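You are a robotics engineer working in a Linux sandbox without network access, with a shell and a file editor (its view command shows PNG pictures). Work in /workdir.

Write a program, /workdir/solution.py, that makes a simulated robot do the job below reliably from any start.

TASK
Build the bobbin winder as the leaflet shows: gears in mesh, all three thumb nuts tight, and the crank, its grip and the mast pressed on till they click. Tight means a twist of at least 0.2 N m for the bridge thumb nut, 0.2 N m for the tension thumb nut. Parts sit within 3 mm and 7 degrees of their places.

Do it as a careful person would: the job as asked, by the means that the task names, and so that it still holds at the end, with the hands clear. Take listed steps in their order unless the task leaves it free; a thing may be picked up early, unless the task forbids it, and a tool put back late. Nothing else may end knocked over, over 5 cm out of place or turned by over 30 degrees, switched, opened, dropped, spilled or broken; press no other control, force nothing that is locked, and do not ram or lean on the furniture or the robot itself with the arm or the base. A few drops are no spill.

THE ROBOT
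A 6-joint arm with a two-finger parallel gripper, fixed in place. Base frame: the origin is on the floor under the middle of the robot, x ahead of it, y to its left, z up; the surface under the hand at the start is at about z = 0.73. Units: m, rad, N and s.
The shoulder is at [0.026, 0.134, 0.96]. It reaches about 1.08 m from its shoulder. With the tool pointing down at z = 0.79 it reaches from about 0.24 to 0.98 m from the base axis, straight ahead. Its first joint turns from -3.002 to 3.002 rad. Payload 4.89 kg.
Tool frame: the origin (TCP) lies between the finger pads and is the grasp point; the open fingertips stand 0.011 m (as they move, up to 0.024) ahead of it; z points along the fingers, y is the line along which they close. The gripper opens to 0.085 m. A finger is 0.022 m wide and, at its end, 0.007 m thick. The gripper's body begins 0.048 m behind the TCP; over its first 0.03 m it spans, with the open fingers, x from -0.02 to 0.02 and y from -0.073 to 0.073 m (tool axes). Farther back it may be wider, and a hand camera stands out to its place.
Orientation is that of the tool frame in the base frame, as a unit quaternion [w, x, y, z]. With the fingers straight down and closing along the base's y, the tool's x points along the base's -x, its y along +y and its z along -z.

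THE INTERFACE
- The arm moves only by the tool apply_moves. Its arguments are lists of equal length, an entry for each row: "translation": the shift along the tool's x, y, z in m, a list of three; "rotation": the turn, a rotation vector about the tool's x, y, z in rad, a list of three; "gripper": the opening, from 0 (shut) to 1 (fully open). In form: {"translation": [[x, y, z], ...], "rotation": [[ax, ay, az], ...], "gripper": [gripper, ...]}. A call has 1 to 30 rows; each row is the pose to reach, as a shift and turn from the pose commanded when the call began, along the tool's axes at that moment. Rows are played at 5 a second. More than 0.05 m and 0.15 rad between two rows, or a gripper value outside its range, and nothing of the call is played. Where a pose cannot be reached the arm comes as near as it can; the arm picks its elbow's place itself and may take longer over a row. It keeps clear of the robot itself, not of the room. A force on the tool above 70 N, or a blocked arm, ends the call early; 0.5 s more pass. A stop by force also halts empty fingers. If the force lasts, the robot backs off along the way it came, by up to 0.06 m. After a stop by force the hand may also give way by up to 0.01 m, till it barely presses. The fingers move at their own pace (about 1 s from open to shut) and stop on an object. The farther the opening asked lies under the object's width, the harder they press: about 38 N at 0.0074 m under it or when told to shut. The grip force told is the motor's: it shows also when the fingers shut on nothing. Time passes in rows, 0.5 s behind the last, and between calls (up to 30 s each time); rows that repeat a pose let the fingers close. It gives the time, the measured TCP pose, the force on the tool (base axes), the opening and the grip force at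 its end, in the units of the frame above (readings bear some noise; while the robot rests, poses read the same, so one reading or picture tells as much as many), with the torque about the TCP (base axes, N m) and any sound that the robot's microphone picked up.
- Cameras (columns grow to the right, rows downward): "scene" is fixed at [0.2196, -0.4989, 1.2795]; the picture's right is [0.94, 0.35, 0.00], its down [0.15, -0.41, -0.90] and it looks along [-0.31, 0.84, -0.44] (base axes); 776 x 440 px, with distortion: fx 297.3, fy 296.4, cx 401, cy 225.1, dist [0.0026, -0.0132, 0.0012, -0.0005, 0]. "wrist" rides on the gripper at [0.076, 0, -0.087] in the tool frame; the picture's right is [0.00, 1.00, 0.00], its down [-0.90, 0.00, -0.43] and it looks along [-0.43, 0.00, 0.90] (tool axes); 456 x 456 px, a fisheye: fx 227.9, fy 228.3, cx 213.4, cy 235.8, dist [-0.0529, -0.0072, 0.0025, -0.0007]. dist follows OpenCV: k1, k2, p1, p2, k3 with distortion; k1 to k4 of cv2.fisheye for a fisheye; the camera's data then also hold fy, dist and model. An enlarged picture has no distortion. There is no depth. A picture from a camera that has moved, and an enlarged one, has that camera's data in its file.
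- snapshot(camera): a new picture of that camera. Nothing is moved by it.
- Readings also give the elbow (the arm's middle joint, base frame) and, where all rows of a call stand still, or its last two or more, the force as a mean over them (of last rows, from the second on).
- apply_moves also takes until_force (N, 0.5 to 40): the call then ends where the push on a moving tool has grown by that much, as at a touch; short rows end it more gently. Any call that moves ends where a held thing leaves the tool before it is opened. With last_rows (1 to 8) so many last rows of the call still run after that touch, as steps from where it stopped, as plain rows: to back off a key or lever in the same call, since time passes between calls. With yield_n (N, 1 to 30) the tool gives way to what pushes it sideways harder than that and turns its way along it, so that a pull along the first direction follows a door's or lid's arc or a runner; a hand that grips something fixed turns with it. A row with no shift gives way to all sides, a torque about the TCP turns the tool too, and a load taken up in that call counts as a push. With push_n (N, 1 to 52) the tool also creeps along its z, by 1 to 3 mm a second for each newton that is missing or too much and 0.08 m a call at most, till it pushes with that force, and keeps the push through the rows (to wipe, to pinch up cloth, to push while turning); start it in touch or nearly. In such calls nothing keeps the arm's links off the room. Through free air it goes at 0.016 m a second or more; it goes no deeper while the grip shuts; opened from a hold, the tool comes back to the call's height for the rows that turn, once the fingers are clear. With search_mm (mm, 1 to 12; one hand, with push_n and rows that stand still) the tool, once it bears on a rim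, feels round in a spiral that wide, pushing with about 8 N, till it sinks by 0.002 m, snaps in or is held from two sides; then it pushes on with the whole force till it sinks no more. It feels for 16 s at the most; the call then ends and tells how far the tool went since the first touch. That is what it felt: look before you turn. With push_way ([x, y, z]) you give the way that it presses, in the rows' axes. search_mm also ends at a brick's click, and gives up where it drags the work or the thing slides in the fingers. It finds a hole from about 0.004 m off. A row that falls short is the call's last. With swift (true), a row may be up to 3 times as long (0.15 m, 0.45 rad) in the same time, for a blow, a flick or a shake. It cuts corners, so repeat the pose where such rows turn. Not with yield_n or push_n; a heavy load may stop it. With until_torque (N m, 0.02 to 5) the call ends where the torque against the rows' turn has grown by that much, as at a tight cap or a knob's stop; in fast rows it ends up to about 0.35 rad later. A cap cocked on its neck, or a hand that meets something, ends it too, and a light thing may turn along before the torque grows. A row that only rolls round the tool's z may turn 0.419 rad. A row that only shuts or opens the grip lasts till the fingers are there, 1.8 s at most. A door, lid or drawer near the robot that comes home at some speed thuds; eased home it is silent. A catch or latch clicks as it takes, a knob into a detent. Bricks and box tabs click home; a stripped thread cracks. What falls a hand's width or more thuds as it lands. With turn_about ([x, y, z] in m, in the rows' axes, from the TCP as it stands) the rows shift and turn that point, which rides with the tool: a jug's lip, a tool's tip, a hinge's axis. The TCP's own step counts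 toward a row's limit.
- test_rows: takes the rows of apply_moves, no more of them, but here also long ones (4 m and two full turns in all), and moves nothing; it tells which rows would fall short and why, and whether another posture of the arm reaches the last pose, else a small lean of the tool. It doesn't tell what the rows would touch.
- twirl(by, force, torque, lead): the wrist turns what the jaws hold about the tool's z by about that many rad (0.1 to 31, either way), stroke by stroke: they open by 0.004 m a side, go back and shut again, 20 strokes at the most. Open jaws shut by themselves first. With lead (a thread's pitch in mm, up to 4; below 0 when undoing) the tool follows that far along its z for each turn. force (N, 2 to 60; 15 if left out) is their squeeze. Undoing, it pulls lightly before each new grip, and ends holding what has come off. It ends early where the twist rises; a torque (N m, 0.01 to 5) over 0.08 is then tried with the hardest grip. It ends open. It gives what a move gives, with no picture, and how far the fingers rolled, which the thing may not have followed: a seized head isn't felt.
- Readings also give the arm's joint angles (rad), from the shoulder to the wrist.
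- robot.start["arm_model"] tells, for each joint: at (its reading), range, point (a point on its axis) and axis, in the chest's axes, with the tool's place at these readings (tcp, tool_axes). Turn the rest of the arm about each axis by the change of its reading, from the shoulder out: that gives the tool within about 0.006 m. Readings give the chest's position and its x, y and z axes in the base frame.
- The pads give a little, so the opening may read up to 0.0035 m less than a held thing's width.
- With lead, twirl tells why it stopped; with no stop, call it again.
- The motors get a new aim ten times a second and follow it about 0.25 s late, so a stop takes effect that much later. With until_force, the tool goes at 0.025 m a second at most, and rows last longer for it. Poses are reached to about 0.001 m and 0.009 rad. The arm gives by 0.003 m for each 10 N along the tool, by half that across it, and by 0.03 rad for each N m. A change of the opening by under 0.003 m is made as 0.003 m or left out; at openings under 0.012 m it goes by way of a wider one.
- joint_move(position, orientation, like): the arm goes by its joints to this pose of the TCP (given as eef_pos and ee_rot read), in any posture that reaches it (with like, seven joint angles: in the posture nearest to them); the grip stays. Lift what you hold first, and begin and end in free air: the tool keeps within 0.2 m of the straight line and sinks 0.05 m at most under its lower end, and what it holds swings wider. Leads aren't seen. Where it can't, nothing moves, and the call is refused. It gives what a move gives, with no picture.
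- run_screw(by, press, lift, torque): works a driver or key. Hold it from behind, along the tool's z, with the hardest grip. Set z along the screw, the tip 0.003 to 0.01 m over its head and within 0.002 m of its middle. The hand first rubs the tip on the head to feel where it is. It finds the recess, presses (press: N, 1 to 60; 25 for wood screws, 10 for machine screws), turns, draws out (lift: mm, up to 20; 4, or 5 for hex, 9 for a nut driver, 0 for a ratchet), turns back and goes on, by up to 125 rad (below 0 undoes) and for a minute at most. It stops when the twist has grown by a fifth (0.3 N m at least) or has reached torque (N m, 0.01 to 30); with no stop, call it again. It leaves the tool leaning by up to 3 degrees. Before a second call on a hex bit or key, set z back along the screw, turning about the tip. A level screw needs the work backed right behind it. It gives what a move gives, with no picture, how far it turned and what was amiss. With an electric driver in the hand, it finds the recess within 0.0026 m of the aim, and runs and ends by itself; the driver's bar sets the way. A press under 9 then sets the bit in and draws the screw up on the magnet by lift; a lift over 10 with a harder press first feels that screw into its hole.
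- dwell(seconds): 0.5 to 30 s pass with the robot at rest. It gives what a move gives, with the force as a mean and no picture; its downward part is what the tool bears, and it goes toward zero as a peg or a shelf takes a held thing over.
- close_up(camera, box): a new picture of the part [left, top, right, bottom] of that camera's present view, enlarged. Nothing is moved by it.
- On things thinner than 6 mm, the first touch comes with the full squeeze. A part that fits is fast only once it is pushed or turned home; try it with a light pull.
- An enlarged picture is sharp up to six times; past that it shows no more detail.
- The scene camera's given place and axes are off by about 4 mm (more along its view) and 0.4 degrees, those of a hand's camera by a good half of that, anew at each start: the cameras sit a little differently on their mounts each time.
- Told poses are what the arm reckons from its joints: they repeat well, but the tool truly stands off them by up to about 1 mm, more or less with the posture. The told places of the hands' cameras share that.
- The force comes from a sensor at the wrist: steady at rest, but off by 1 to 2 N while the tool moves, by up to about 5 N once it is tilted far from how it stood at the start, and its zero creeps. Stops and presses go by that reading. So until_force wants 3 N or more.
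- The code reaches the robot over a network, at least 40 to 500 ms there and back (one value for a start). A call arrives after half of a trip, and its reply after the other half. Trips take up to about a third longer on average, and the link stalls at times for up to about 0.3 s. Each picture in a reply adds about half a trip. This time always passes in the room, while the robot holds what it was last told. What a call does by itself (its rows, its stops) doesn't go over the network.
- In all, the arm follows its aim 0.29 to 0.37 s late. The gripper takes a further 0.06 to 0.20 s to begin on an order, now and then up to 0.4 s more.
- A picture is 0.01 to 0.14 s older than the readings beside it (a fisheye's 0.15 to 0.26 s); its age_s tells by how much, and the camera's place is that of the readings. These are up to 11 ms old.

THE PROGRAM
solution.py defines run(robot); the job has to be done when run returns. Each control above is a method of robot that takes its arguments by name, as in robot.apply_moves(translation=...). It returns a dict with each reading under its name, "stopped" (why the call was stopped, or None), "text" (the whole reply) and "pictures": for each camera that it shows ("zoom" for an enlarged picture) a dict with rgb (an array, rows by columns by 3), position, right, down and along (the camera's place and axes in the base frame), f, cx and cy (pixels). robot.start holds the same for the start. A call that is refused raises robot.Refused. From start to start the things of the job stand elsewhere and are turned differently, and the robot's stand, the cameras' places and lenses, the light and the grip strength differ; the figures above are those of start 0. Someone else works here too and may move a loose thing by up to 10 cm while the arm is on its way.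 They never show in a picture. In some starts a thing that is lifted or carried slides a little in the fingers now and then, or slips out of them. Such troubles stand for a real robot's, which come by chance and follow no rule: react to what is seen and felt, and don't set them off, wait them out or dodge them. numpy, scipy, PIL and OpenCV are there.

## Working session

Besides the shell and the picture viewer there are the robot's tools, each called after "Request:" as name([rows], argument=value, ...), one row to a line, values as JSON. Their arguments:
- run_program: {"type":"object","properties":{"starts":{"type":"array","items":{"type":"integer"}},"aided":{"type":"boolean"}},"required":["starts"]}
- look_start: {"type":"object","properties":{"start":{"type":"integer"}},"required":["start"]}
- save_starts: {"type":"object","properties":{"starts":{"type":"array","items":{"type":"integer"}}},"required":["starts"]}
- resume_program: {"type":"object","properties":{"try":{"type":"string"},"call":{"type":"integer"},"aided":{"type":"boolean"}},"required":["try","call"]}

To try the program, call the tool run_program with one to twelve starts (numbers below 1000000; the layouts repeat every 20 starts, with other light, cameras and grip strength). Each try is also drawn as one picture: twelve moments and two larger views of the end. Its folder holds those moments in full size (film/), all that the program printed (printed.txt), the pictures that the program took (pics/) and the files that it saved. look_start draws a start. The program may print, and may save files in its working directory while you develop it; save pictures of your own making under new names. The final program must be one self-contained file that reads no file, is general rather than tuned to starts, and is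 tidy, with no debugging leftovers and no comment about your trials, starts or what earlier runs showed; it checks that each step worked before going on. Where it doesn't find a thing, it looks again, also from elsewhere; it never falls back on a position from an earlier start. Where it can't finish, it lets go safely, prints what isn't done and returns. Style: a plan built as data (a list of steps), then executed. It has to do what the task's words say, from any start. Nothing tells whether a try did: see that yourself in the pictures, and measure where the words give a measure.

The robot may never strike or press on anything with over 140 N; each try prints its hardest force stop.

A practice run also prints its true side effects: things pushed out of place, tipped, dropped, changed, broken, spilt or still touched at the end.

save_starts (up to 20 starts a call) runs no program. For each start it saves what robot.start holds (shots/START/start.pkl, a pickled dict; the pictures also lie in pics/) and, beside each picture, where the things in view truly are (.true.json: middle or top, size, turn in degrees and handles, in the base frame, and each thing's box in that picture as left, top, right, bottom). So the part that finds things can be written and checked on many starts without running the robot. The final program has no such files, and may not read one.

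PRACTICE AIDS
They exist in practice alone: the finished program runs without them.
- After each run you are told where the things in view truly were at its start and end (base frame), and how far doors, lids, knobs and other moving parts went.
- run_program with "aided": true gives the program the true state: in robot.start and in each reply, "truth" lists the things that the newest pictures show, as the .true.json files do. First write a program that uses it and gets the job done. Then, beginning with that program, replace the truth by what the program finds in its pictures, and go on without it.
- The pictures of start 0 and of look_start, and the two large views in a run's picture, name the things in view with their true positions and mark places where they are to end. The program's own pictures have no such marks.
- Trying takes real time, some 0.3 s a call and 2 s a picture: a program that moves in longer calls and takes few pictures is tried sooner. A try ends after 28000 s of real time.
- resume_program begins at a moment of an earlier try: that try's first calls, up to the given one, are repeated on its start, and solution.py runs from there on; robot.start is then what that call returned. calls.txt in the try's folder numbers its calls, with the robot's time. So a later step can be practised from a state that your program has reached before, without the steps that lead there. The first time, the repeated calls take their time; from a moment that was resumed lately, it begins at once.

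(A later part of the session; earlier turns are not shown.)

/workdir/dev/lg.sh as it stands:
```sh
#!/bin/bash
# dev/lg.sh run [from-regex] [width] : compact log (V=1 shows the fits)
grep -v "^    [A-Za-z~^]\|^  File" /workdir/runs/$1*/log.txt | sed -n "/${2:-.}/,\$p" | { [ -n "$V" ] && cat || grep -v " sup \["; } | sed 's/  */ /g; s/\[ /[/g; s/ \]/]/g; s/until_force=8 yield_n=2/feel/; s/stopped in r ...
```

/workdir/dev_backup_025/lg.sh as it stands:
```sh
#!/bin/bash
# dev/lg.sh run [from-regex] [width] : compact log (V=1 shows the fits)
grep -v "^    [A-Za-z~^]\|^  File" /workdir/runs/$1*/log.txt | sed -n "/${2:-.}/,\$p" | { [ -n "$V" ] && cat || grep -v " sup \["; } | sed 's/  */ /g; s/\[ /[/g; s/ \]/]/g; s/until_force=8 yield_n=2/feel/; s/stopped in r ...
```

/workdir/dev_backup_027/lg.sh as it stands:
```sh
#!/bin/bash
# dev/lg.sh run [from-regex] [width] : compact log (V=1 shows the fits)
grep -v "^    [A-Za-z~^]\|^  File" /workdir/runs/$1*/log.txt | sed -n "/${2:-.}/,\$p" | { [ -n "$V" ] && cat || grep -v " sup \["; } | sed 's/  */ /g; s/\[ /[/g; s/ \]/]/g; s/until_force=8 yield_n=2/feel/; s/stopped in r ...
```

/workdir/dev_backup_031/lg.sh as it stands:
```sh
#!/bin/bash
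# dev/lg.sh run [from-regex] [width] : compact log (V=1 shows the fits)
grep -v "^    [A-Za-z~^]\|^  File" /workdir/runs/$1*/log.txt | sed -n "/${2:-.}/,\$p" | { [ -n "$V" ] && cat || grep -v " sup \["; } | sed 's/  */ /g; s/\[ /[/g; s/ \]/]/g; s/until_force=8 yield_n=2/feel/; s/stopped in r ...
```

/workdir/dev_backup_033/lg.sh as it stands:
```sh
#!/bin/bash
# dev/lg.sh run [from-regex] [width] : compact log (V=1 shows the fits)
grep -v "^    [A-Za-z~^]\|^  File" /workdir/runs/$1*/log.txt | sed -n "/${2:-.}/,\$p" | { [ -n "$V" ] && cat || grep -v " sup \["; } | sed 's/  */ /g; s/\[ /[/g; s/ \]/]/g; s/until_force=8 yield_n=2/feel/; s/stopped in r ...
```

Request:
run_program(starts=[78,79,80,81,82,83,84,85,86,87])

```text
start 78: the program ran to its end; ended at 1368 s after 427 calls; force stops 0; side effects: none; picture: runs/033_start78/film.png
truly, at the start (base frame, m): winder base middle [0.371, 0.453, 0.765], turned 63.0 degrees; large gear middle [0.676, 0.274, 0.762], turned -37.0 degrees; middle gear middle [0.442, 0.229, 0.741], turned 64.0 degrees; spindle gear middle [0.709, 0.203, 0.755], turned -179.0 degrees; bridge spacer middle [0.575, 0.11, 0.744], turned -147.0 degrees; bridge spacer middle [0.483, 0.14, 0.744], turned 122.0 degrees; gear bridge middle [0.547, 0.249, 0.748], turned 53.0 degrees; bare steel bobbin middle [0.185, 0.796, 0.736], turned -34.0 degrees; tension disc middle [0.161, 0.592, 0.747], turned -45.0 degrees; tension disc middle [0.211, 0.541, 0.747], turned -45.0 degrees; tension felt middle [0.11, 0.643, 0.747], turned -45.0 degrees; tension spring middle [0.205, 0.652, 0.744], turned 158.0 degrees; cone holder middle [0.08, 0.595, 0.753], turned -135.0 degrees; small thread cone middle [0.286, 0.792, 0.769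], turned -27.0 degrees; bridge thumb nut middle [0.597, 0.051, 0.744], turned -140.0 degrees; bridge thumb nut middle [0.151, 0.488, 0.744], turned 101.0 degrees
truly, at the end (base frame, m): winder base middle [0.371, 0.453, 0.765], turned 63.0 degrees; large gear middle [0.404, 0.518, 0.772], turned -29.0 degrees; middle gear middle [0.38, 0.469, 0.758], turned 30.0 degrees; spindle gear middle [0.366, 0.442, 0.765], turned -158.0 degrees; gear bridge middle [0.39, 0.49, 0.763], turned 63.0 degrees; bare steel bobbin middle [0.366, 0.442, 0.774], turned -117.0 degrees; tension disc middle [0.362, 0.346, 0.762], turned -60.0 degrees; tension disc middle [0.362, 0.346, 0.767], turned -75.0 degrees; tension felt middle [0.362, 0.346, 0.758], turned -80.0 degrees; tension spring middle [0.362, 0.347, 0.776], turned 131.0 degrees; cone holder middle [0.292, 0.368, 0.762], turned -167.0 degrees; small thread cone middle [0.293, 0.369, 0.789], turned -55.0 degrees; bridge thumb nut middle [0.35, 0.412, 0.773], turned 112.0 degrees; winder crank middle [0.413, 0.534, 0.8], turned 61.0 degrees; crank grip middle [0.422, 0.551, 0.813], turned -112.0 degrees; tension thumb nut middle [0.362, 0.346, 0.791], turned 168.0 degrees
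The bobbin winder is built.

start 79: the program ran to its end; ended at 1350 s after 456 calls; force stops 0; side effects: none; picture: runs/033_start79/film.png
truly, at the start (base frame, m): winder base middle [0.496, 0.555, 0.765], turned 25.0 degrees; large gear middle [0.83, 0.362, 0.762], turned 110.0 degrees; middle gear middle [0.724, 0.33, 0.748], turned -46.0 degrees; spindle gear middle [0.716, 0.23, 0.755], turned 161.0 degrees; bridge spacer middle [0.596, 0.191, 0.737], turned -62.0 degrees; gear bridge middle [0.669, 0.369, 0.748], turned 44.0 degrees; bare steel bobbin middle [0.238, 0.622, 0.743], turned -53.0 degrees; tension disc middle [0.267, 0.698, 0.747], turned -45.0 degrees; tension disc middle [0.317, 0.647, 0.747], turned -45.0 degrees; tension felt middle [0.216, 0.749, 0.747], turned -45.0 degrees; tension spring middle [0.337, 0.697, 0.744], turned 98.0 degrees; cone holder middle [0.272, 0.788, 0.753], turned -45.0 degrees; small thread cone middle [0.433, 0.859, 0.769], turned 34.0 degrees; bridge thumb nut middle [0.822, 0.262, 0.744], turned 48.0 degrees; bridge thumb nut middle [0.277, 0.896, 0.737], turned -67.0 degrees; winder crank middle [0.638, 0.24, 0.75], turned -46.0 degrees
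truly, at the end (base frame, m): winder base middle [0.495, 0.555, 0.765], turned 25.0 degrees; large gear middle [0.561, 0.586, 0.772], turned 114.0 degrees; middle gear middle [0.512, 0.563, 0.758], turned 70.0 degrees; spindle gear middle [0.485, 0.55, 0.765], turned -163.0 degrees; gear bridge middle [0.533, 0.573, 0.763], turned 25.0 degrees; bare steel bobbin middle [0.485, 0.55, 0.774], turned -83.0 degrees; tension disc middle [0.421, 0.477, 0.762], turned -65.0 degrees; tension disc middle [0.422, 0.477, 0.767], turned -68.0 degrees; tension felt middle [0.422, 0.477, 0.758], turned -70.0 degrees; tension spring middle [0.422, 0.476, 0.776], turned 66.0 degrees; cone holder middle [0.381, 0.536, 0.762], turned -81.0 degrees; small thread cone middle [0.381, 0.535, 0.789], turned 30.0 degrees; bridge thumb nut middle [0.454, 0.536, 0.773], turned 52.0 degrees; bridge thumb nut middle [0.611, 0.609, 0.773], turned -97.0 degrees; winder crank middle [0.578, 0.593, 0.8], turned 24.0 degrees; crank grip middle [0.596, 0.601, 0.813], turned 81.0 degrees
tension thumb nut: the tension thumb nut is not fast
The bobbin winder is built.

start 80: the program ran to its end; ended at 457 s after 165 calls; force stops 0; side effects: none; picture: runs/033_start80/film.png
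truly, at the start (base frame, m): winder base middle [0.403, 0.361, 0.765], turned 82.0 degrees; large gear middle [0.733, 0.154, 0.762], turned -16.0 degrees; middle gear middle [0.571, 0.105, 0.748], turned -119.0 degrees; spindle gear middle [0.664, 0.103, 0.755], turned -45.0 degrees; bridge spacer middle [0.531, 0.23, 0.737], turned -24.0 degrees; bridge spacer middle [0.444, 0.146, 0.737], turned -52.0 degrees; gear bridge middle [0.564, 0.186, 0.748], turned 45.0 degrees; bare steel bobbin middle [0.203, 0.564, 0.743], turned -44.0 degrees; tension disc middle [0.153, 0.52, 0.747], turned -46.0 degrees; tension disc middle [0.203, 0.468, 0.747], turned -46.0 degrees; tension felt middle [0.102, 0.571, 0.747], turned -46.0 degrees; tension spring middle [0.082, 0.479, 0.744], turned 119.0 degrees; cone holder middle [0.159, 0.61, 0.753], turned -46.0 degrees; small thread cone middle [0.339, 0.746, 0.769], turned 59.0 degrees; bridge thumb nut middle [0.649, 0.017, 0.744], turned 13.0 degrees; bridge thumb nut middle [0.243, 0.514, 0.744], turned -94.0 degrees
truly, at the end (base frame, m): winder base middle [0.403, 0.361, 0.765], turned 82.0 degrees; large gear middle [0.413, 0.432, 0.772], turned -8.0 degrees; middle gear middle [0.406, 0.378, 0.758], turned -98.0 degrees; spindle gear middle [0.401, 0.348, 0.765], turned -8.0 degrees; bridge spacer middle [0.501, 0.252, 0.737], turned -16.0 degrees; bridge spacer middle [0.427, 0.16, 0.737], turned -61.0 degrees; gear bridge middle [0.528, 0.212, 0.748], turned 55.0 degrees; bare steel bobbin middle [0.203, 0.564, 0.743], turned -44.0 degrees; tension disc middle [0.153, 0.52, 0.747], turned -46.0 degrees; tension disc middle [0.203, 0.468, 0.747], turned -46.0 degrees; tension felt middle [0.102, 0.571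, 0.747], turned -46.0 degrees; tension spring middle [0.082, 0.479, 0.744], turned 119.0 degrees; cone holder middle [0.159, 0.61, 0.753], turned -46.0 degrees; small thread cone middle [0.339, 0.746, 0.769], turned 59.0 degrees; bridge thumb nut middle [0.634, 0.051, 0.744], turned 20.0 degrees; bridge thumb nut middle [0.243, 0.514, 0.744], turned -94.0 degrees
large gear: the part slipped out of the fingers
left spacer: the fingers did not get hold of the spacer
left spacer: the fingers did not get hold of the spacer
left spacer: the fingers did not get hold of the spacer

start 81: the program ran to its end; ended at 1406 s after 444 calls; force stops 0; side effects: none; picture: runs/033_start81/film.png
truly, at the start (base frame, m): winder base middle [0.452, 0.395, 0.765], turned 59.0 degrees; large gear middle [0.755, 0.259, 0.762], turned 117.0 degrees; middle gear middle [0.657, 0.244, 0.748], turned -48.0 degrees; spindle gear middle [0.698, 0.207, 0.755], turned 19.0 degrees; bridge spacer middle [0.542, 0.168, 0.744], turned -115.0 degrees; bridge spacer middle [0.642, 0.169, 0.744], turned -48.0 degrees; gear bridge middle [0.604, 0.285, 0.748], turned 42.0 degrees; bare steel bobbin middle [0.223, 0.84, 0.736], turned -95.0 degrees; tension disc middle [0.196, 0.627, 0.747], turned -45.0 degrees; tension disc middle [0.247, 0.576, 0.747], turned -45.0 degrees; tension felt middle [0.145, 0.678, 0.747], turned -45.0 degrees; tension spring middle [0.279, 0.606, 0.744], turned 149.0 degrees; cone holder middle [0.202, 0.718, 0.753], turned -45.0 degrees; small thread cone middle [0.312, 0.755, 0.776], turned -141.0 degrees; bridge thumb nut middle [0.723, 0.145, 0.744], turned 59.0 degrees; bridge thumb nut middle [0.313, 0.642, 0.744], turned -170.0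 degrees
truly, at the end (base frame, m): winder base middle [0.452, 0.395, 0.765], turned 59.0 degrees; large gear middle [0.489, 0.457, 0.772], turned 149.0 degrees; middle gear middle [0.462, 0.41, 0.758], turned -61.0 degrees; spindle gear middle [0.446, 0.385, 0.765], turned 29.0 degrees; gear bridge middle [0.474, 0.43, 0.763], turned 59.0 degrees; bare steel bobbin middle [0.447, 0.385, 0.774], turned -171.0 degrees; tension disc middle [0.436, 0.288, 0.762], turned -90.0 degrees; tension disc middle [0.436, 0.288, 0.767], turned -78.0 degrees; tension spring middle [0.435, 0.289, 0.776], turned 114.0 degrees; cone holder middle [0.368, 0.315, 0.762], turned -91.0 degrees; small thread cone middle [0.368, 0.315, 0.789], turned -175.0 degrees; bridge thumb nut middle [0.429, 0.355, 0.773], turned 114.0 degrees; winder crank middle [0.499, 0.473, 0.8], turned 59.0 degrees; crank grip middle [0.509, 0.489, 0.813], turned 73.0 degrees; tension thumb nut middle [0.436, 0.288, 0.791], turned 129.0 degrees; thread mast middle [0.383, 0.375, 0.807], turned -62.0 degrees
The bobbin winder is built.

start 82: the program ran to its end; ended at 1462 s after 439 calls; force stops 0; side effects: none; picture: runs/033_start82/film.png
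truly, at the start (base frame, m): winder base middle [0.436, 0.374, 0.765], turned 74.0 degrees; large gear middle [0.724, 0.219, 0.762], turned -43.0 degrees; middle gear middle [0.639, 0.117, 0.748], turned -112.0 degrees; spindle gear middle [0.695, 0.098, 0.755], turned -126.0 degrees; bridge spacer middle [0.571, 0.277, 0.737], turned -145.0 degrees; bridge spacer middle [0.53, 0.112, 0.744], turned 169.0 degrees; gear bridge middle [0.605, 0.215, 0.748], turned 47.0 degrees; bare steel bobbin middle [0.263, 0.557, 0.743], turned 87.0 degrees; tension disc middle [0.196, 0.556, 0.747], turned -45.0 degrees; tension disc middle [0.247, 0.506, 0.747], turned -45.0 degrees; tension felt middle [0.145, 0.607, 0.747], turned -45.0 degrees; tension spring middle [0.291, 0.631, 0.744], turned 35.0 degrees; cone holder middle [0.202, 0.647, 0.753], turned -45.0 degrees; small thread cone middle [0.431, 0.714, 0.769], turned 29.0 degrees; bridge thumb nut middle [0.814, 0.181, 0.744], turned 32.0 degrees; bridge thumb nut middle [0.188, 0.719, 0.74], turned 75.0 degrees
truly, at the end (base frame, m): winder base middle [0.436, 0.374, 0.765], turned 74.0 degrees; large gear middle [0.456, 0.444, 0.772], turned -16.0 degrees; middle gear middle [0.441, 0.391, 0.758], turned -105.0 degrees; spindle gear middle [0.433, 0.363, 0.765], turned -106.0 degrees; gear bridge middle [0.448, 0.414, 0.763], turned 75.0 degrees; bare steel bobbin middle [0.434, 0.363, 0.775], turned 4.0 degrees; tension disc middle [0.448, 0.267, 0.767], turned -74.0 degrees; cone holder middle [0.375, 0.275, 0.762], turned -97.0 degrees; small thread cone middle [0.376, 0.274, 0.789], turned 1.0 degrees; bridge thumb nut middle [0.424, 0.33, 0.773], turned -40.0 degrees; bridge thumb nut middle [0.471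, 0.497, 0.773], turned -117.0 degrees; winder crank middle [0.461, 0.462, 0.8], turned 74.0 degrees; crank grip middle [0.466, 0.481, 0.813], turned 40.0 degrees; tension thumb nut middle [0.447, 0.267, 0.791], turned -121.0 degrees; thread mast middle [0.374, 0.338, 0.807], turned -87.0 degrees; tension parts tray middle [0.23, 0.59, 0.74], turned -45.0 degrees
The bobbin winder is built.

start 83: the program ran to its end; ended at 1283 s after 419 calls; force stops 0; side effects: none; picture: runs/033_start83/film.png
truly, at the start (base frame, m): winder base middle [0.376, 0.397, 0.765], turned 145.0 degrees; large gear middle [0.705, 0.238, 0.762], turned -63.0 degrees; middle gear middle [0.606, 0.215, 0.748], turned -42.0 degrees; spindle gear middle [0.654, 0.172, 0.755], turned -42.0 degrees; bridge spacer middle [0.558, 0.175, 0.744], turned -42.0 degrees; bridge spacer middle [0.6, 0.138, 0.744], turned -42.0 degrees; gear bridge middle [0.549, 0.25, 0.748], turned 48.0 degrees; bare steel bobbin middle [0.03, 0.594, 0.743], turned -115.0 degrees; tension disc middle [0.161, 0.592, 0.747], turned -45.0 degrees; tension disc middle [0.211, 0.541, 0.747], turned -45.0 degrees; tension felt middle [0.11, 0.643, 0.747], turned -45.0 degrees; tension spring middle [0.186, 0.786, 0.737], turned 91.0 degrees; cone holder middle [0.196, 0.651, 0.753], turned -94.0 degrees; small thread cone middle [0.325, 0.752, 0.769], turned -1.0 degrees; bridge thumb nut middle [0.602, 0.067, 0.744], turned 75.0 degrees; bridge thumb nut middle [0.113, 0.556, 0.744], turned 112.0 degrees
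truly, at the end (base frame, m): winder base middle [0.376, 0.397, 0.765], turned 145.0 degrees; large gear middle [0.316, 0.438, 0.772], turned -36.0 degrees; middle gear middle [0.361, 0.407, 0.758], turned -34.0 degrees; spindle gear middle [0.386, 0.39, 0.765], turned 26.0 degrees; gear bridge middle [0.342, 0.42, 0.763], turned 145.0 degrees; bare steel bobbin middle [0.386, 0.39, 0.774], turned 142.0 degrees; tension disc middle [0.481, 0.373, 0.762], turned -82.0 degrees; tension disc middle [0.481, 0.373, 0.767], turned -77.0 degrees; tension felt middle [0.481, 0.373, 0.758], turned -97.0 degrees; tension spring middle [0.481, 0.373, 0.776], turned 46.0 degrees; cone holder middle [0.45, 0.307, 0.762], turned -136.0 degrees; small thread cone middle [0.45, 0.308, 0.789], turned -33.0 degrees; bridge thumb nut middle [0.27, 0.469, 0.773], turned 106.0 degrees; bridge thumb nut middle [0.414, 0.371, 0.773], turned 110.0 degrees; winder crank middle [0.301, 0.449, 0.8], turned 144.0 degrees; crank grip middle [0.285, 0.461, 0.813], turned 45.0 degrees
The bobbin winder is built.

start 84: the program ran to its end; ended at 1275 s after 430 calls; force stops 0; side effects: none; picture: runs/033_start84/film.png
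truly, at the start (base frame, m): winder base middle [0.42, 0.494, 0.765], turned 31.0 degrees; large gear middle [0.781, 0.358, 0.762], turned 134.0 degrees; middle gear middle [0.67, 0.268, 0.748], turned -59.0 degrees; spindle gear middle [0.768, 0.248, 0.755], turned 75.0 degrees; bridge spacer middle [0.552, 0.324, 0.737], turned 143.0 degrees; bridge spacer middle [0.624, 0.384, 0.737], turned 32.0 degrees; gear bridge middle [0.659, 0.339, 0.748], turned 43.0 degrees; bare steel bobbin middle [0.221, 0.617, 0.743], turned -110.0 degrees; tension disc middle [0.231, 0.663, 0.747], turned -45.0 degrees; tension disc middle [0.282, 0.612, 0.747], turned -45.0 degrees; tension felt middle [0.18, 0.713, 0.747], turned -45.0 degrees; tension spring middle [0.195, 0.569, 0.744], turned -97.0 degrees; cone holder middle [0.237, 0.753, 0.753], turned -45.0 degrees; small thread cone middle [0.42, 0.802, 0.769], turned -61.0 degrees; bridge thumb nut middle [0.737, 0.184, 0.744], turned -47.0 degrees; bridge thumb nut middle [0.147, 0.58, 0.74], turned -168.0 degrees
truly, at the end (base frame, m): winder base middle [0.42, 0.494, 0.765], turned 31.0 degrees; large gear middle [0.481, 0.531, 0.772], turned 120.0 degrees; middle gear middle [0.435, 0.503, 0.758], turned -69.0 degrees; spindle gear middle [0.409, 0.488, 0.765], turned 121.0 degrees; gear bridge middle [0.455, 0.515, 0.763], turned 31.0 degrees; bare steel bobbin middle [0.41, 0.488, 0.774], turned -112.0 degrees; tension disc middle [0.355, 0.408, 0.762], turned -78.0 degrees; tension disc middle [0.355, 0.408, 0.767], turned -59.0 degrees; tension felt middle [0.355, 0.408, 0.758], turned -86.0 degrees; tension spring middle [0.355, 0.408, 0.776], turned -123.0 degrees; cone holder middle [0.308, 0.463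, 0.762], turned -68.0 degrees; small thread cone middle [0.309, 0.462, 0.789], turned -80.0 degrees; bridge thumb nut middle [0.38, 0.47, 0.773], turned -24.0 degrees; bridge thumb nut middle [0.529, 0.56, 0.773], turned 135.0 degrees; winder crank middle [0.498, 0.541, 0.8], turned 31.0 degrees; crank grip middle [0.514, 0.551, 0.813], turned 177.0 degrees
The bobbin winder is built.

start 85: the program ran to its end; ended at 1426 s after 462 calls; force stops 0; side effects: none; picture: runs/033_start85/film.png
truly, at the start (base frame, m): winder base middle [0.538, 0.358, 0.765], turned -129.0 degrees; large gear middle [0.825, 0.232, 0.762], turned -48.0 degrees; middle gear middle [0.753, 0.168, 0.748], turned 68.0 degrees; spindle gear middle [0.893, 0.175, 0.755], turned -171.0 degrees; bridge spacer middle [0.602, 0.226, 0.737], turned 27.0 degrees; bridge spacer middle [0.69, 0.164, 0.744], turned -81.0 degrees; gear bridge middle [0.694, 0.232, 0.748], turned 42.0 degrees; bare steel bobbin middle [0.327, 0.585, 0.743], turned -158.0 degrees; tension disc middle [0.267, 0.556, 0.747], turned -45.0 degrees; tension disc middle [0.317, 0.506, 0.747], turned -45.0 degrees; tension felt middle [0.216, 0.607, 0.747], turned -45.0 degrees; tension spring middle [0.34, 0.752, 0.744], turned 68.0 degrees; cone holder middle [0.272, 0.647, 0.753], turned -45.0 degrees; small thread cone middle [0.419, 0.73, 0.769], turned -112.0 degrees; bridge thumb nut middle [0.773, 0.098, 0.744], turned -51.0 degrees; bridge thumb nut middle [0.27, 0.458, 0.744], turned -45.0 degrees
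truly, at the end (base frame, m): winder base middle [0.538, 0.358, 0.765], turned -129.0 degrees; large gear middle [0.493, 0.301, 0.772], turned -37.0 degrees; middle gear middle [0.527, 0.344, 0.758], turned 30.0 degrees; spindle gear middle [0.546, 0.367, 0.765], turned 141.0 degrees; gear bridge middle [0.513, 0.325, 0.763], turned -129.0 degrees; bare steel bobbin middle [0.546, 0.367, 0.774], turned 77.0 degrees; tension disc middle [0.569, 0.461, 0.767], turned -68.0 degrees; tension disc middle [0.569, 0.461, 0.762], turned -96.0 degrees; tension felt middle [0.569, 0.461, 0.758], turned -102.0 degrees; tension spring middle [0.569, 0.461, 0.776], turned 36.0 degrees; cone holder middle [0.633, 0.425, 0.762], turned -80.0 degrees; small thread cone middle [0.633, 0.425, 0.789], turned -151.0 degrees; bridge thumb nut middle [0.567, 0.394, 0.773], turned -43.0 degrees; bridge thumb nut middle [0.458, 0.258, 0.773], turned -92.0 degrees; winder crank middle [0.481, 0.286, 0.8], turned -127.0 degrees; crank grip middle [0.47, 0.271, 0.813], turned 99.0 degrees
spindle gear: the part slipped out of the fingers
The bobbin winder is built.

start 86: the program ran to its end; ended at 1266 s after 432 calls; force stops 0; side effects: none; picture: runs/033_start86/film.png
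truly, at the start (base frame, m): winder base middle [0.404, 0.399, 0.765], turned -151.0 degrees; large gear middle [0.707, 0.277, 0.762], turned -47.0 degrees; middle gear middle [0.629, 0.235, 0.748], turned -47.0 degrees; spindle gear middle [0.691, 0.196, 0.755], turned 143.0 degrees; bridge spacer middle [0.59, 0.21, 0.744], turned 46.0 degrees; bridge spacer middle [0.599, 0.166, 0.744], turned -3.0 degrees; gear bridge middle [0.575, 0.275, 0.748], turned 43.0 degrees; bare steel bobbin middle [0.264, 0.647, 0.743], turned -50.0 degrees; tension disc middle [0.161, 0.592, 0.747], turned -45.0 degrees; tension disc middle [0.211, 0.541, 0.747], turned -45.0 degrees; tension felt middle [0.11, 0.643, 0.747], turned -45.0 degrees; tension spring middle [0.156, 0.536, 0.744], turned 111.0 degrees; cone holder middle [0.166, 0.682, 0.753], turned -45.0 degrees; small thread cone middle [0.348, 0.733, 0.769], turned 85.0 degrees; bridge thumb nut middle [0.674, 0.13, 0.744], turned -170.0 degrees; bridge thumb nut middle [0.223, 0.617, 0.744], turned -139.0 degrees
truly, at the end (base frame, m): winder base middle [0.404, 0.399, 0.765], turned -151.0 degrees; large gear middle [0.341, 0.364, 0.772], turned -62.0 degrees; middle gear middle [0.388, 0.39, 0.758], turned -51.0 degrees; spindle gear middle [0.414, 0.405, 0.765], turned 149.0 degrees; gear bridge middle [0.367, 0.379, 0.763], turned -151.0 degrees; bare steel bobbin middle [0.415, 0.405, 0.774], turned -32.0 degrees; tension disc middle [0.472, 0.482, 0.767], turned -76.0 degrees; tension disc middle [0.472, 0.482, 0.762], turned -73.0 degrees; tension felt middle [0.472, 0.482, 0.758], turned -79.0 degrees; tension spring middle [0.472, 0.483, 0.776], turned 78.0 degrees; cone holder middle [0.517,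 0.425, 0.762], turned -92.0 degrees; small thread cone middle [0.517, 0.426, 0.789], turned 49.0 degrees; bridge thumb nut middle [0.444, 0.421, 0.773], turned -102.0 degrees; bridge thumb nut middle [0.292, 0.337, 0.773], turned -172.0 degrees; winder crank middle [0.325, 0.356, 0.8], turned -152.0 degrees; crank grip middle [0.308, 0.347, 0.814], turned -145.0 degrees
The bobbin winder is built.

start 87: the program ran to its end; ended at 1279 s after 427 calls; force stops 0; side effects: none; picture: runs/033_start87/film.png
truly, at the start (base frame, m): winder base middle [0.457, 0.39, 0.765], turned 68.0 degrees; large gear middle [0.72, 0.253, 0.762], turned 52.0 degrees; middle gear middle [0.659, 0.199, 0.748], turned -44.0 degrees; spindle gear middle [0.751, 0.153, 0.755], turned -32.0 degrees; bridge spacer middle [0.609, 0.162, 0.744], turned -44.0 degrees; bridge spacer middle [0.649, 0.123, 0.744], turned -44.0 degrees; gear bridge middle [0.604, 0.237, 0.748], turned 46.0 degrees; bare steel bobbin middle [0.17, 0.525, 0.743], turned 25.0 degrees; tension disc middle [0.196, 0.556, 0.747], turned -45.0 degrees; tension disc middle [0.247, 0.506, 0.747], turned -45.0 degrees; tension felt middle [0.145, 0.607, 0.747], turned -45.0 degrees; tension spring middle [0.327, 0.597, 0.744], turned 27.0 degrees; cone holder middle [0.25, 0.675, 0.753], turned -3.0 degrees; small thread cone middle [0.409, 0.749, 0.769], turned -2.0 degrees; bridge thumb nut middle [0.695, 0.142, 0.744], turned 136.0 degrees; bridge thumb nut middle [0.26, 0.56, 0.744], turned 73.0 degrees
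truly, at the end (base frame, m): winder base middle [0.456, 0.39, 0.765], turned 68.0 degrees; large gear middle [0.483, 0.457, 0.772], turned 68.0 degrees; middle gear middle [0.463, 0.406, 0.758], turned -71.0 degrees; spindle gear middle [0.452, 0.379, 0.765], turned 8.0 degrees; gear bridge middle [0.472, 0.428, 0.763], turned 68.0 degrees; bare steel bobbin middle [0.453, 0.379, 0.774], turned -4.0 degrees; tension disc middle [0.457, 0.282, 0.767], turned -94.0 degrees; tension disc middle [0.456, 0.282, 0.762], turned -84.0 degrees; tension spring middle [0.457, 0.282, 0.776], turned -9.0 degrees; cone holder middle [0.385, 0.297, 0.762], turned -32.0 degrees; small thread cone middle [0.386, 0.298, 0.789], turned -28.0 degrees; bridge thumb nut middle [0.439, 0.347, 0.773], turned 131.0 degrees; bridge thumb nut middle [0.504, 0.509, 0.773], turned 36.0 degrees; winder crank middle [0.49, 0.475, 0.8], turned 68.0 degrees; crank grip middle [0.498, 0.493, 0.813], turned 1.0 degrees; tension thumb nut middle [0.456, 0.282, 0.791], turned 130.0 degrees
The bobbin winder is built.
```

```bash
cd /workdir; dev/lg.sh 033_start80 . 220 | head -120; dev/lg.sh 033_start79 '== tension thumb' 200 | head -22
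```

```text
rough base [400.42 359.49 746.] yaw 82.1 tilt 0.0
mount [0.49 0.77 2.24] [-3.78 0.02 -1.71] base [402.79 362.26 746.] yaw 81.9 tilt 0.0
stock [19/19] thread cone 0.31; spacer 0.43; crank grip 0.33^87
== spindle gear #43 t=45.9 real 155
 grasp [663.63 102.27 737.] yaw 15.0 tilt 0.1 sc 0.74 cost 0.09 gap 24 pitch 0 roll 0.84 [0. 0. 35.46]
 measured True [663.63 102.36 737.] yaw 15.0 tilt 0.0 sc 0.79
 #49 t 82.2 z 772.0 gap 14.1 gf 46.0 F [0.2 -0.5 0.3] Tz 0.02 
 held [-0.1 -0.24 35.33] tilt 0.2 yaw -150.0 sc 0.63
 held [-0.13 -0.19 35.33] tilt 0.2 yaw -150.0 sc 0.66
 #55 feel t 94.1 z 782.1 gap 14.1 gf 45.5 F [0.2 -0.3 0.9] Tz 0.01 STOP: touch 
 left 0.27 side [0.27 -0.09]
 #56 t 95.7 z 782.1 gap 23.5 gf 0.1 F [0.1 -0.6 0.5] Tz 0.01 
 height 0.58 yaw -29.9
== large gear #58 t=97.5 real 212
 grasp [732.09 153.79 737.] yaw 74.5 tilt 0.2 sc 0.67 cost 0.07 gap 31 pitch 0 roll 1.28 [0. 0. 36.76]
 measured True [732.14 153.95 737.02] yaw 74.5 tilt 0.0 sc 0.71
 #64 t 110.4 z 774.1 gap 20.0 gf 45.8 F [0.2 -0.2 0.5] Tz 0.03 
 held [-0.26 -0.13 37.15] tilt 0.3 yaw -179.4 sc 0.65
 #67 t 114.8 z 806.5 gap 11.2 gf 21.3 F [1.5 -0.9 0.9] Tz 0.02 STOP: the held thing left the tool 
SAID large gear: the part slipped out of the fingers
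== large gear #68 t=116.4 real 240
stock [18/18] thread cone 0.31; crank grip 0.27^88
 grasp [624.98 243.26 737.] yaw 69.8 tilt 0.0 sc 0.71 cost 0.09 gap 31 pitch 0 roll 0.60 [0. 0. 36.76]
 measured True [625.02 243.49 737.01] yaw 69.8 tilt 0.0 sc 0.70
 #84 t 148.1 z 774.0 gap 19.6 gf 45.7 F [0.1 0. 0.7] Tz 0.03 
 held [0.22 -0.22 37.23] tilt 0.2 yaw 155.3 sc 0.63
 held [0.25 -0.23 37.23] tilt 0.2 yaw 157.7 sc 0.63
 #90 feel t 160.7 z 783.9 gap 19.1 gf 46.2 F [-0.2 0.2 1.3] Tz 0.03 STOP: touch 
 left 0.17 side [0.58 -0.03]
 #91 t 162.2 z 783.9 gap 30.4 gf 0.2 F [-0.3 0.4 0.7] Tz 0.02 
 height 1.09 yaw -0.3
== middle gear #93 t=164.0 real 320
 grasp [546.72 130.19 737.] yaw 17.4 tilt 0.1 sc 0.71 cost 0.08 gap 25 pitch 0 roll 1.05 [0. 0. 36.45]
 measured True [546.72 130.14 736.99] yaw 17.4 tilt 0.0 sc 0.81
 #99 t 174.8 z 772.5 gap 14.7 gf 46.1 F [0.1 -0.4 0.5] Tz 0.02 
 held [0.31 -0.16 35.92] tilt 0.2 yaw -137.4 sc 0.74
 held [0.27 -0.18 36.02] tilt 0.2 yaw -137.3 sc 0.79
 #105 feel t 187.0 z 782.6 gap 14.7 gf 45.9 F [-1.5 -1.1 7.2] Tz 0.02 
 left 0.08 side [0.4 -0.25]
 #106 t 189.0 z 782.7 gap 24.4 gf 0.0 F [0.6 -0.3 0.4] Tz 0.02 
 height -0.16 yaw -49.9
== left spacer #108 t=190.6 real 361
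 grasp [426.69 159.23 730.] yaw -0.5 tilt 0.0 sc 0.58 cost 0.52 gap 26 pitch 0 roll 2.29 [0. 0. 27.92]
 measured True [426.56 159.04 731.12] yaw -0.5 tilt 0.5 sc 0.73
 #113 until_force=6 t 202.1 z 765.7 gap 26.4 gf 0.0 F [-0.8 -0.3 1.8] Tz 0.02 STOP: touch 
 #114 t 203.3 z 765.7 gap 26.4 gf 0.0 F [-0.3 -0.7 1.] Tz 0.02 
SAID left spacer: the fingers did not get hold of the spacer
== left spacer #115 t=204.9 real 378
 grasp [426.37 159.17 731.12] yaw -0.5 tilt 0.5 sc 0.73 cost 1.93 gap 26 pitch 0 roll 0.45 [0. 0. 27.92]
 measured True [426.61 159.32 730.01] yaw -0.5 tilt 0.0 sc 0.81
 #120 until_force=6 t 217.9 z 765.6 gap 26.0 gf 0.0 F [-0.1 0.6 1.2] Tz 0.01 STOP: touch 
 #121 t 219.1 z 765.6 gap 26.0 gf 0.0 F [0. 0. 0.7] Tz 0.01 
SAID left spacer: the fingers did not get hold of the spacer
== left spacer #122 t=220.7 real 400
 grasp [426.74 159.11 730.01] yaw -0.5 tilt 0.0 sc 0.81 cost 3.86 gap 26 pitch 0 roll 1.50 [0. 0. 27.92]
 measured True [426.52 159.64 730.] yaw -0.5 tilt 0.0 sc 0.66
 #127 until_force=6 t 243.0 z 765.5 gap 26.4 gf 0.0 F [-0.8 -0.4 3.] Tz 0.02 STOP: touch 
 #128 t 244.2 z 765.5 gap 26.4 gf 0.0 F [0.1 0. 0.7] Tz 0.01 
SAID left spacer: the fingers did not get hold of the spacer
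== left spacer #129 t=245.8 real 439
 grasp [426.61 159.13 730.] yaw -0.5 tilt 0.0 sc 0.66 cost 5.54 gap 26 pitch 0 roll 2.81 [0. 0. 27.92]
 measured True [426.57 159.04 730.78] yaw -0.5 tilt 0.4 sc 0.78
 #134 until_force=6 t 285.7 z 765.5 gap 26.4 gf 0.1 F [0.7 -0.4 1.4] Tz 0.03 STOP: touch 
 #135 t 286.9 z 765.5 gap 26.4 gf 0.0 F [0.4 -0.6 0.9] Tz 0.03 
SAID left spacer: the fingers did not get hold of the spacer
== left spacer #136 t=288.5 real 515
 grasp [426.45 159.17 730.78] yaw -0.5 tilt 0.4 sc 0.78 cost 7.60 gap 26 pitch 0 roll 0.97 [0. 0. 27.92]
 measured True [426.67 159.17 730.77] yaw -0.5 tilt 0.5 sc 0.75
 #141 until_force=6 t 328.2 z 764.9 gap 25.5 gf 0.1 F [0.6 -0.3 0.8] Tz 0.01 STOP: touch 
 #142 t 329.4 z 765.1 gap 25.5 gf 0.1 F [0.2 0. 0.5] Tz 0.01 
SAID left spacer: the fingers did not get hold of the spacer
== left spacer #143 t=331.0 real 592
 grasp [426.85 159.04 730.77] yaw -0.5 tilt 0.5 sc 0.75 cost 9.74 gap 26 pitch 0 roll -0.07 [0. 0. 27.92]
 measured True [426.78 159.02 730.] yaw -0.5 tilt 0.0 sc 0.77
 #148 until_force=6 t 369.2 z 765.3 gap 26.4 gf 0.3 F [-0.1 -0.4 1.9] Tz 0.01 STOP: touch 
 #149 t 370.4 z 765.4 gap 26.4 gf 0.3 F [-0.4 -0.6 0.7] Tz 0.01 
SAID left spacer: the fingers did not get hold of the spacer
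== left spacer #150 t=372.0 real 673
 grasp [426.76 158.98 730.] yaw -0.5 tilt 0.0 sc 0.77 cost 11.05 gap 26 pitch 0 roll -1.11 [0. 0. 27.92]
 measured True [426.22 158.88 730.] yaw -0.5 tilt 0.0 sc 0.70
 #155 until_force=6 t 410.7 z 765.7 gap 26.0 gf 0.1 F [-0.9 -0.7 2.2] Tz 0.02 STOP: touch 
 #156 t 411.8 z 765.7 gap 26.0 gf 0.0 F [-0.2 -0.8 1.] Tz 0.02 
SAID left spacer: the fingers did not get hold of the spacer
== left spacer #157 t=413.4 real 757
 grasp [426.48 159.22 730.] yaw -0.5 tilt 0.0 sc 0.70 cost 13.67 gap 26 pitch 0 roll -1.90 [0. 0. 32.42]
 measured True [426.55 159.13 730.] yaw -0.5 tilt 0.0 sc 0.80
 #162 until_force=6 t 451.9 z 765.8 gap 25.5 gf 0.0 F [-0.8 -0.1 1.8] Tz 0.02 STOP: touch 
 #163 t 453.1 z 765.8 gap 26.0 gf 0.1 F [-0.5 -0.3 1.1] Tz 0.02 
SAID left spacer: the fingers did not get hold of the spacer
SAID Not done: left spacer, right spacer, bridge, left thumb nut, right thumb nut, crank, crank grip, felt, lower disc, upper disc, spring, tension thumb nut, cone holder, thread cone, bobbin, thread mast
end real 852
== tension thumb nut #331 t=945.7 real 1510
 grasp [195.9 703.87 737.] yaw -4.1 tilt 0.1 sc 0.56 cost 0.26 gap 36 pitch 0 roll -0.67 [0. 0. 29.47]
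 measured True [195.95 703.9 737.] yaw -4.1 tilt 0.0 sc 0.66
 #337 t 956.8 z 766.2 gap 26.0 gf 42.2 F [0.1 0.1 0.] Tz 0.02 
 held [0.03 0.1 29.19] tilt 0.1 yaw -149.4 sc 0.61
 held [0.01 0.11 29.2] tilt 0.1 yaw -153.0 sc 0.59
 #343 feel t 967.3 z 819.2 gap 26.0 gf 41.4 F [-0.2 0.1 0.4] Tz 0.03 STOP: touch 
 left 6.50 side [0.33 0.66]
 #344 t 968.6 z 819.2 gap 35.5 gf 0.0 F [-0.4 0. 0.2] Tz 0.03 
 height 5.82 yaw -60.0
 #349 twirl  t 1052.7 z 824.7 gap 0.0 gf 33.9 F [-0.1 1. 0.1] Tz 0.03 STOP: the grip shut on nothing fingers rolled: 16.476|strokes: 7|stopped: the grip shut on nothing
 #350 t 1054.4 z 824.7 gap 36.0 gf 0.1 F [0.5 0.6 0.] Tz 0.02 
SAID tension thumb nut: the tension thumb nut is not fast
== tension thumb nut #352 t=1057.4 real 1750
 height 3.47 yaw -60.0
 #356 twirl  t 1126.1 z 818.3 gap 38.9 gf 0.1 F [-0.6 0.5 -0.2] Tz 0.01 fingers rolled: 17.104|strokes: 6
 #358 twirl  t 1162.8 z 817.4 gap 39.1 gf 0.1 F [0. 0.3 -0.4] Tz 0.02 STOP: TWIST fingers rolled: 3.508|strokes: 4
 #359 t 1163.9 z 817.4 gap 36.0 gf 0.0 F [-0.1 0.4 -0.1] Tz 0.02 
 height 0.70 yaw -60.7
== cone holder #361 t=1165.4 real 2007
 grasp [271.35 787.99 737.] yaw -0.8 tilt 0.1 sc 0.91 cost 0.05 gap 38 pitch 0 roll -0.62 [0. 0. 39.33]
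 measured True [271.43 787.91 737.01] yaw -0.8 tilt 0.0 sc 0.79
```

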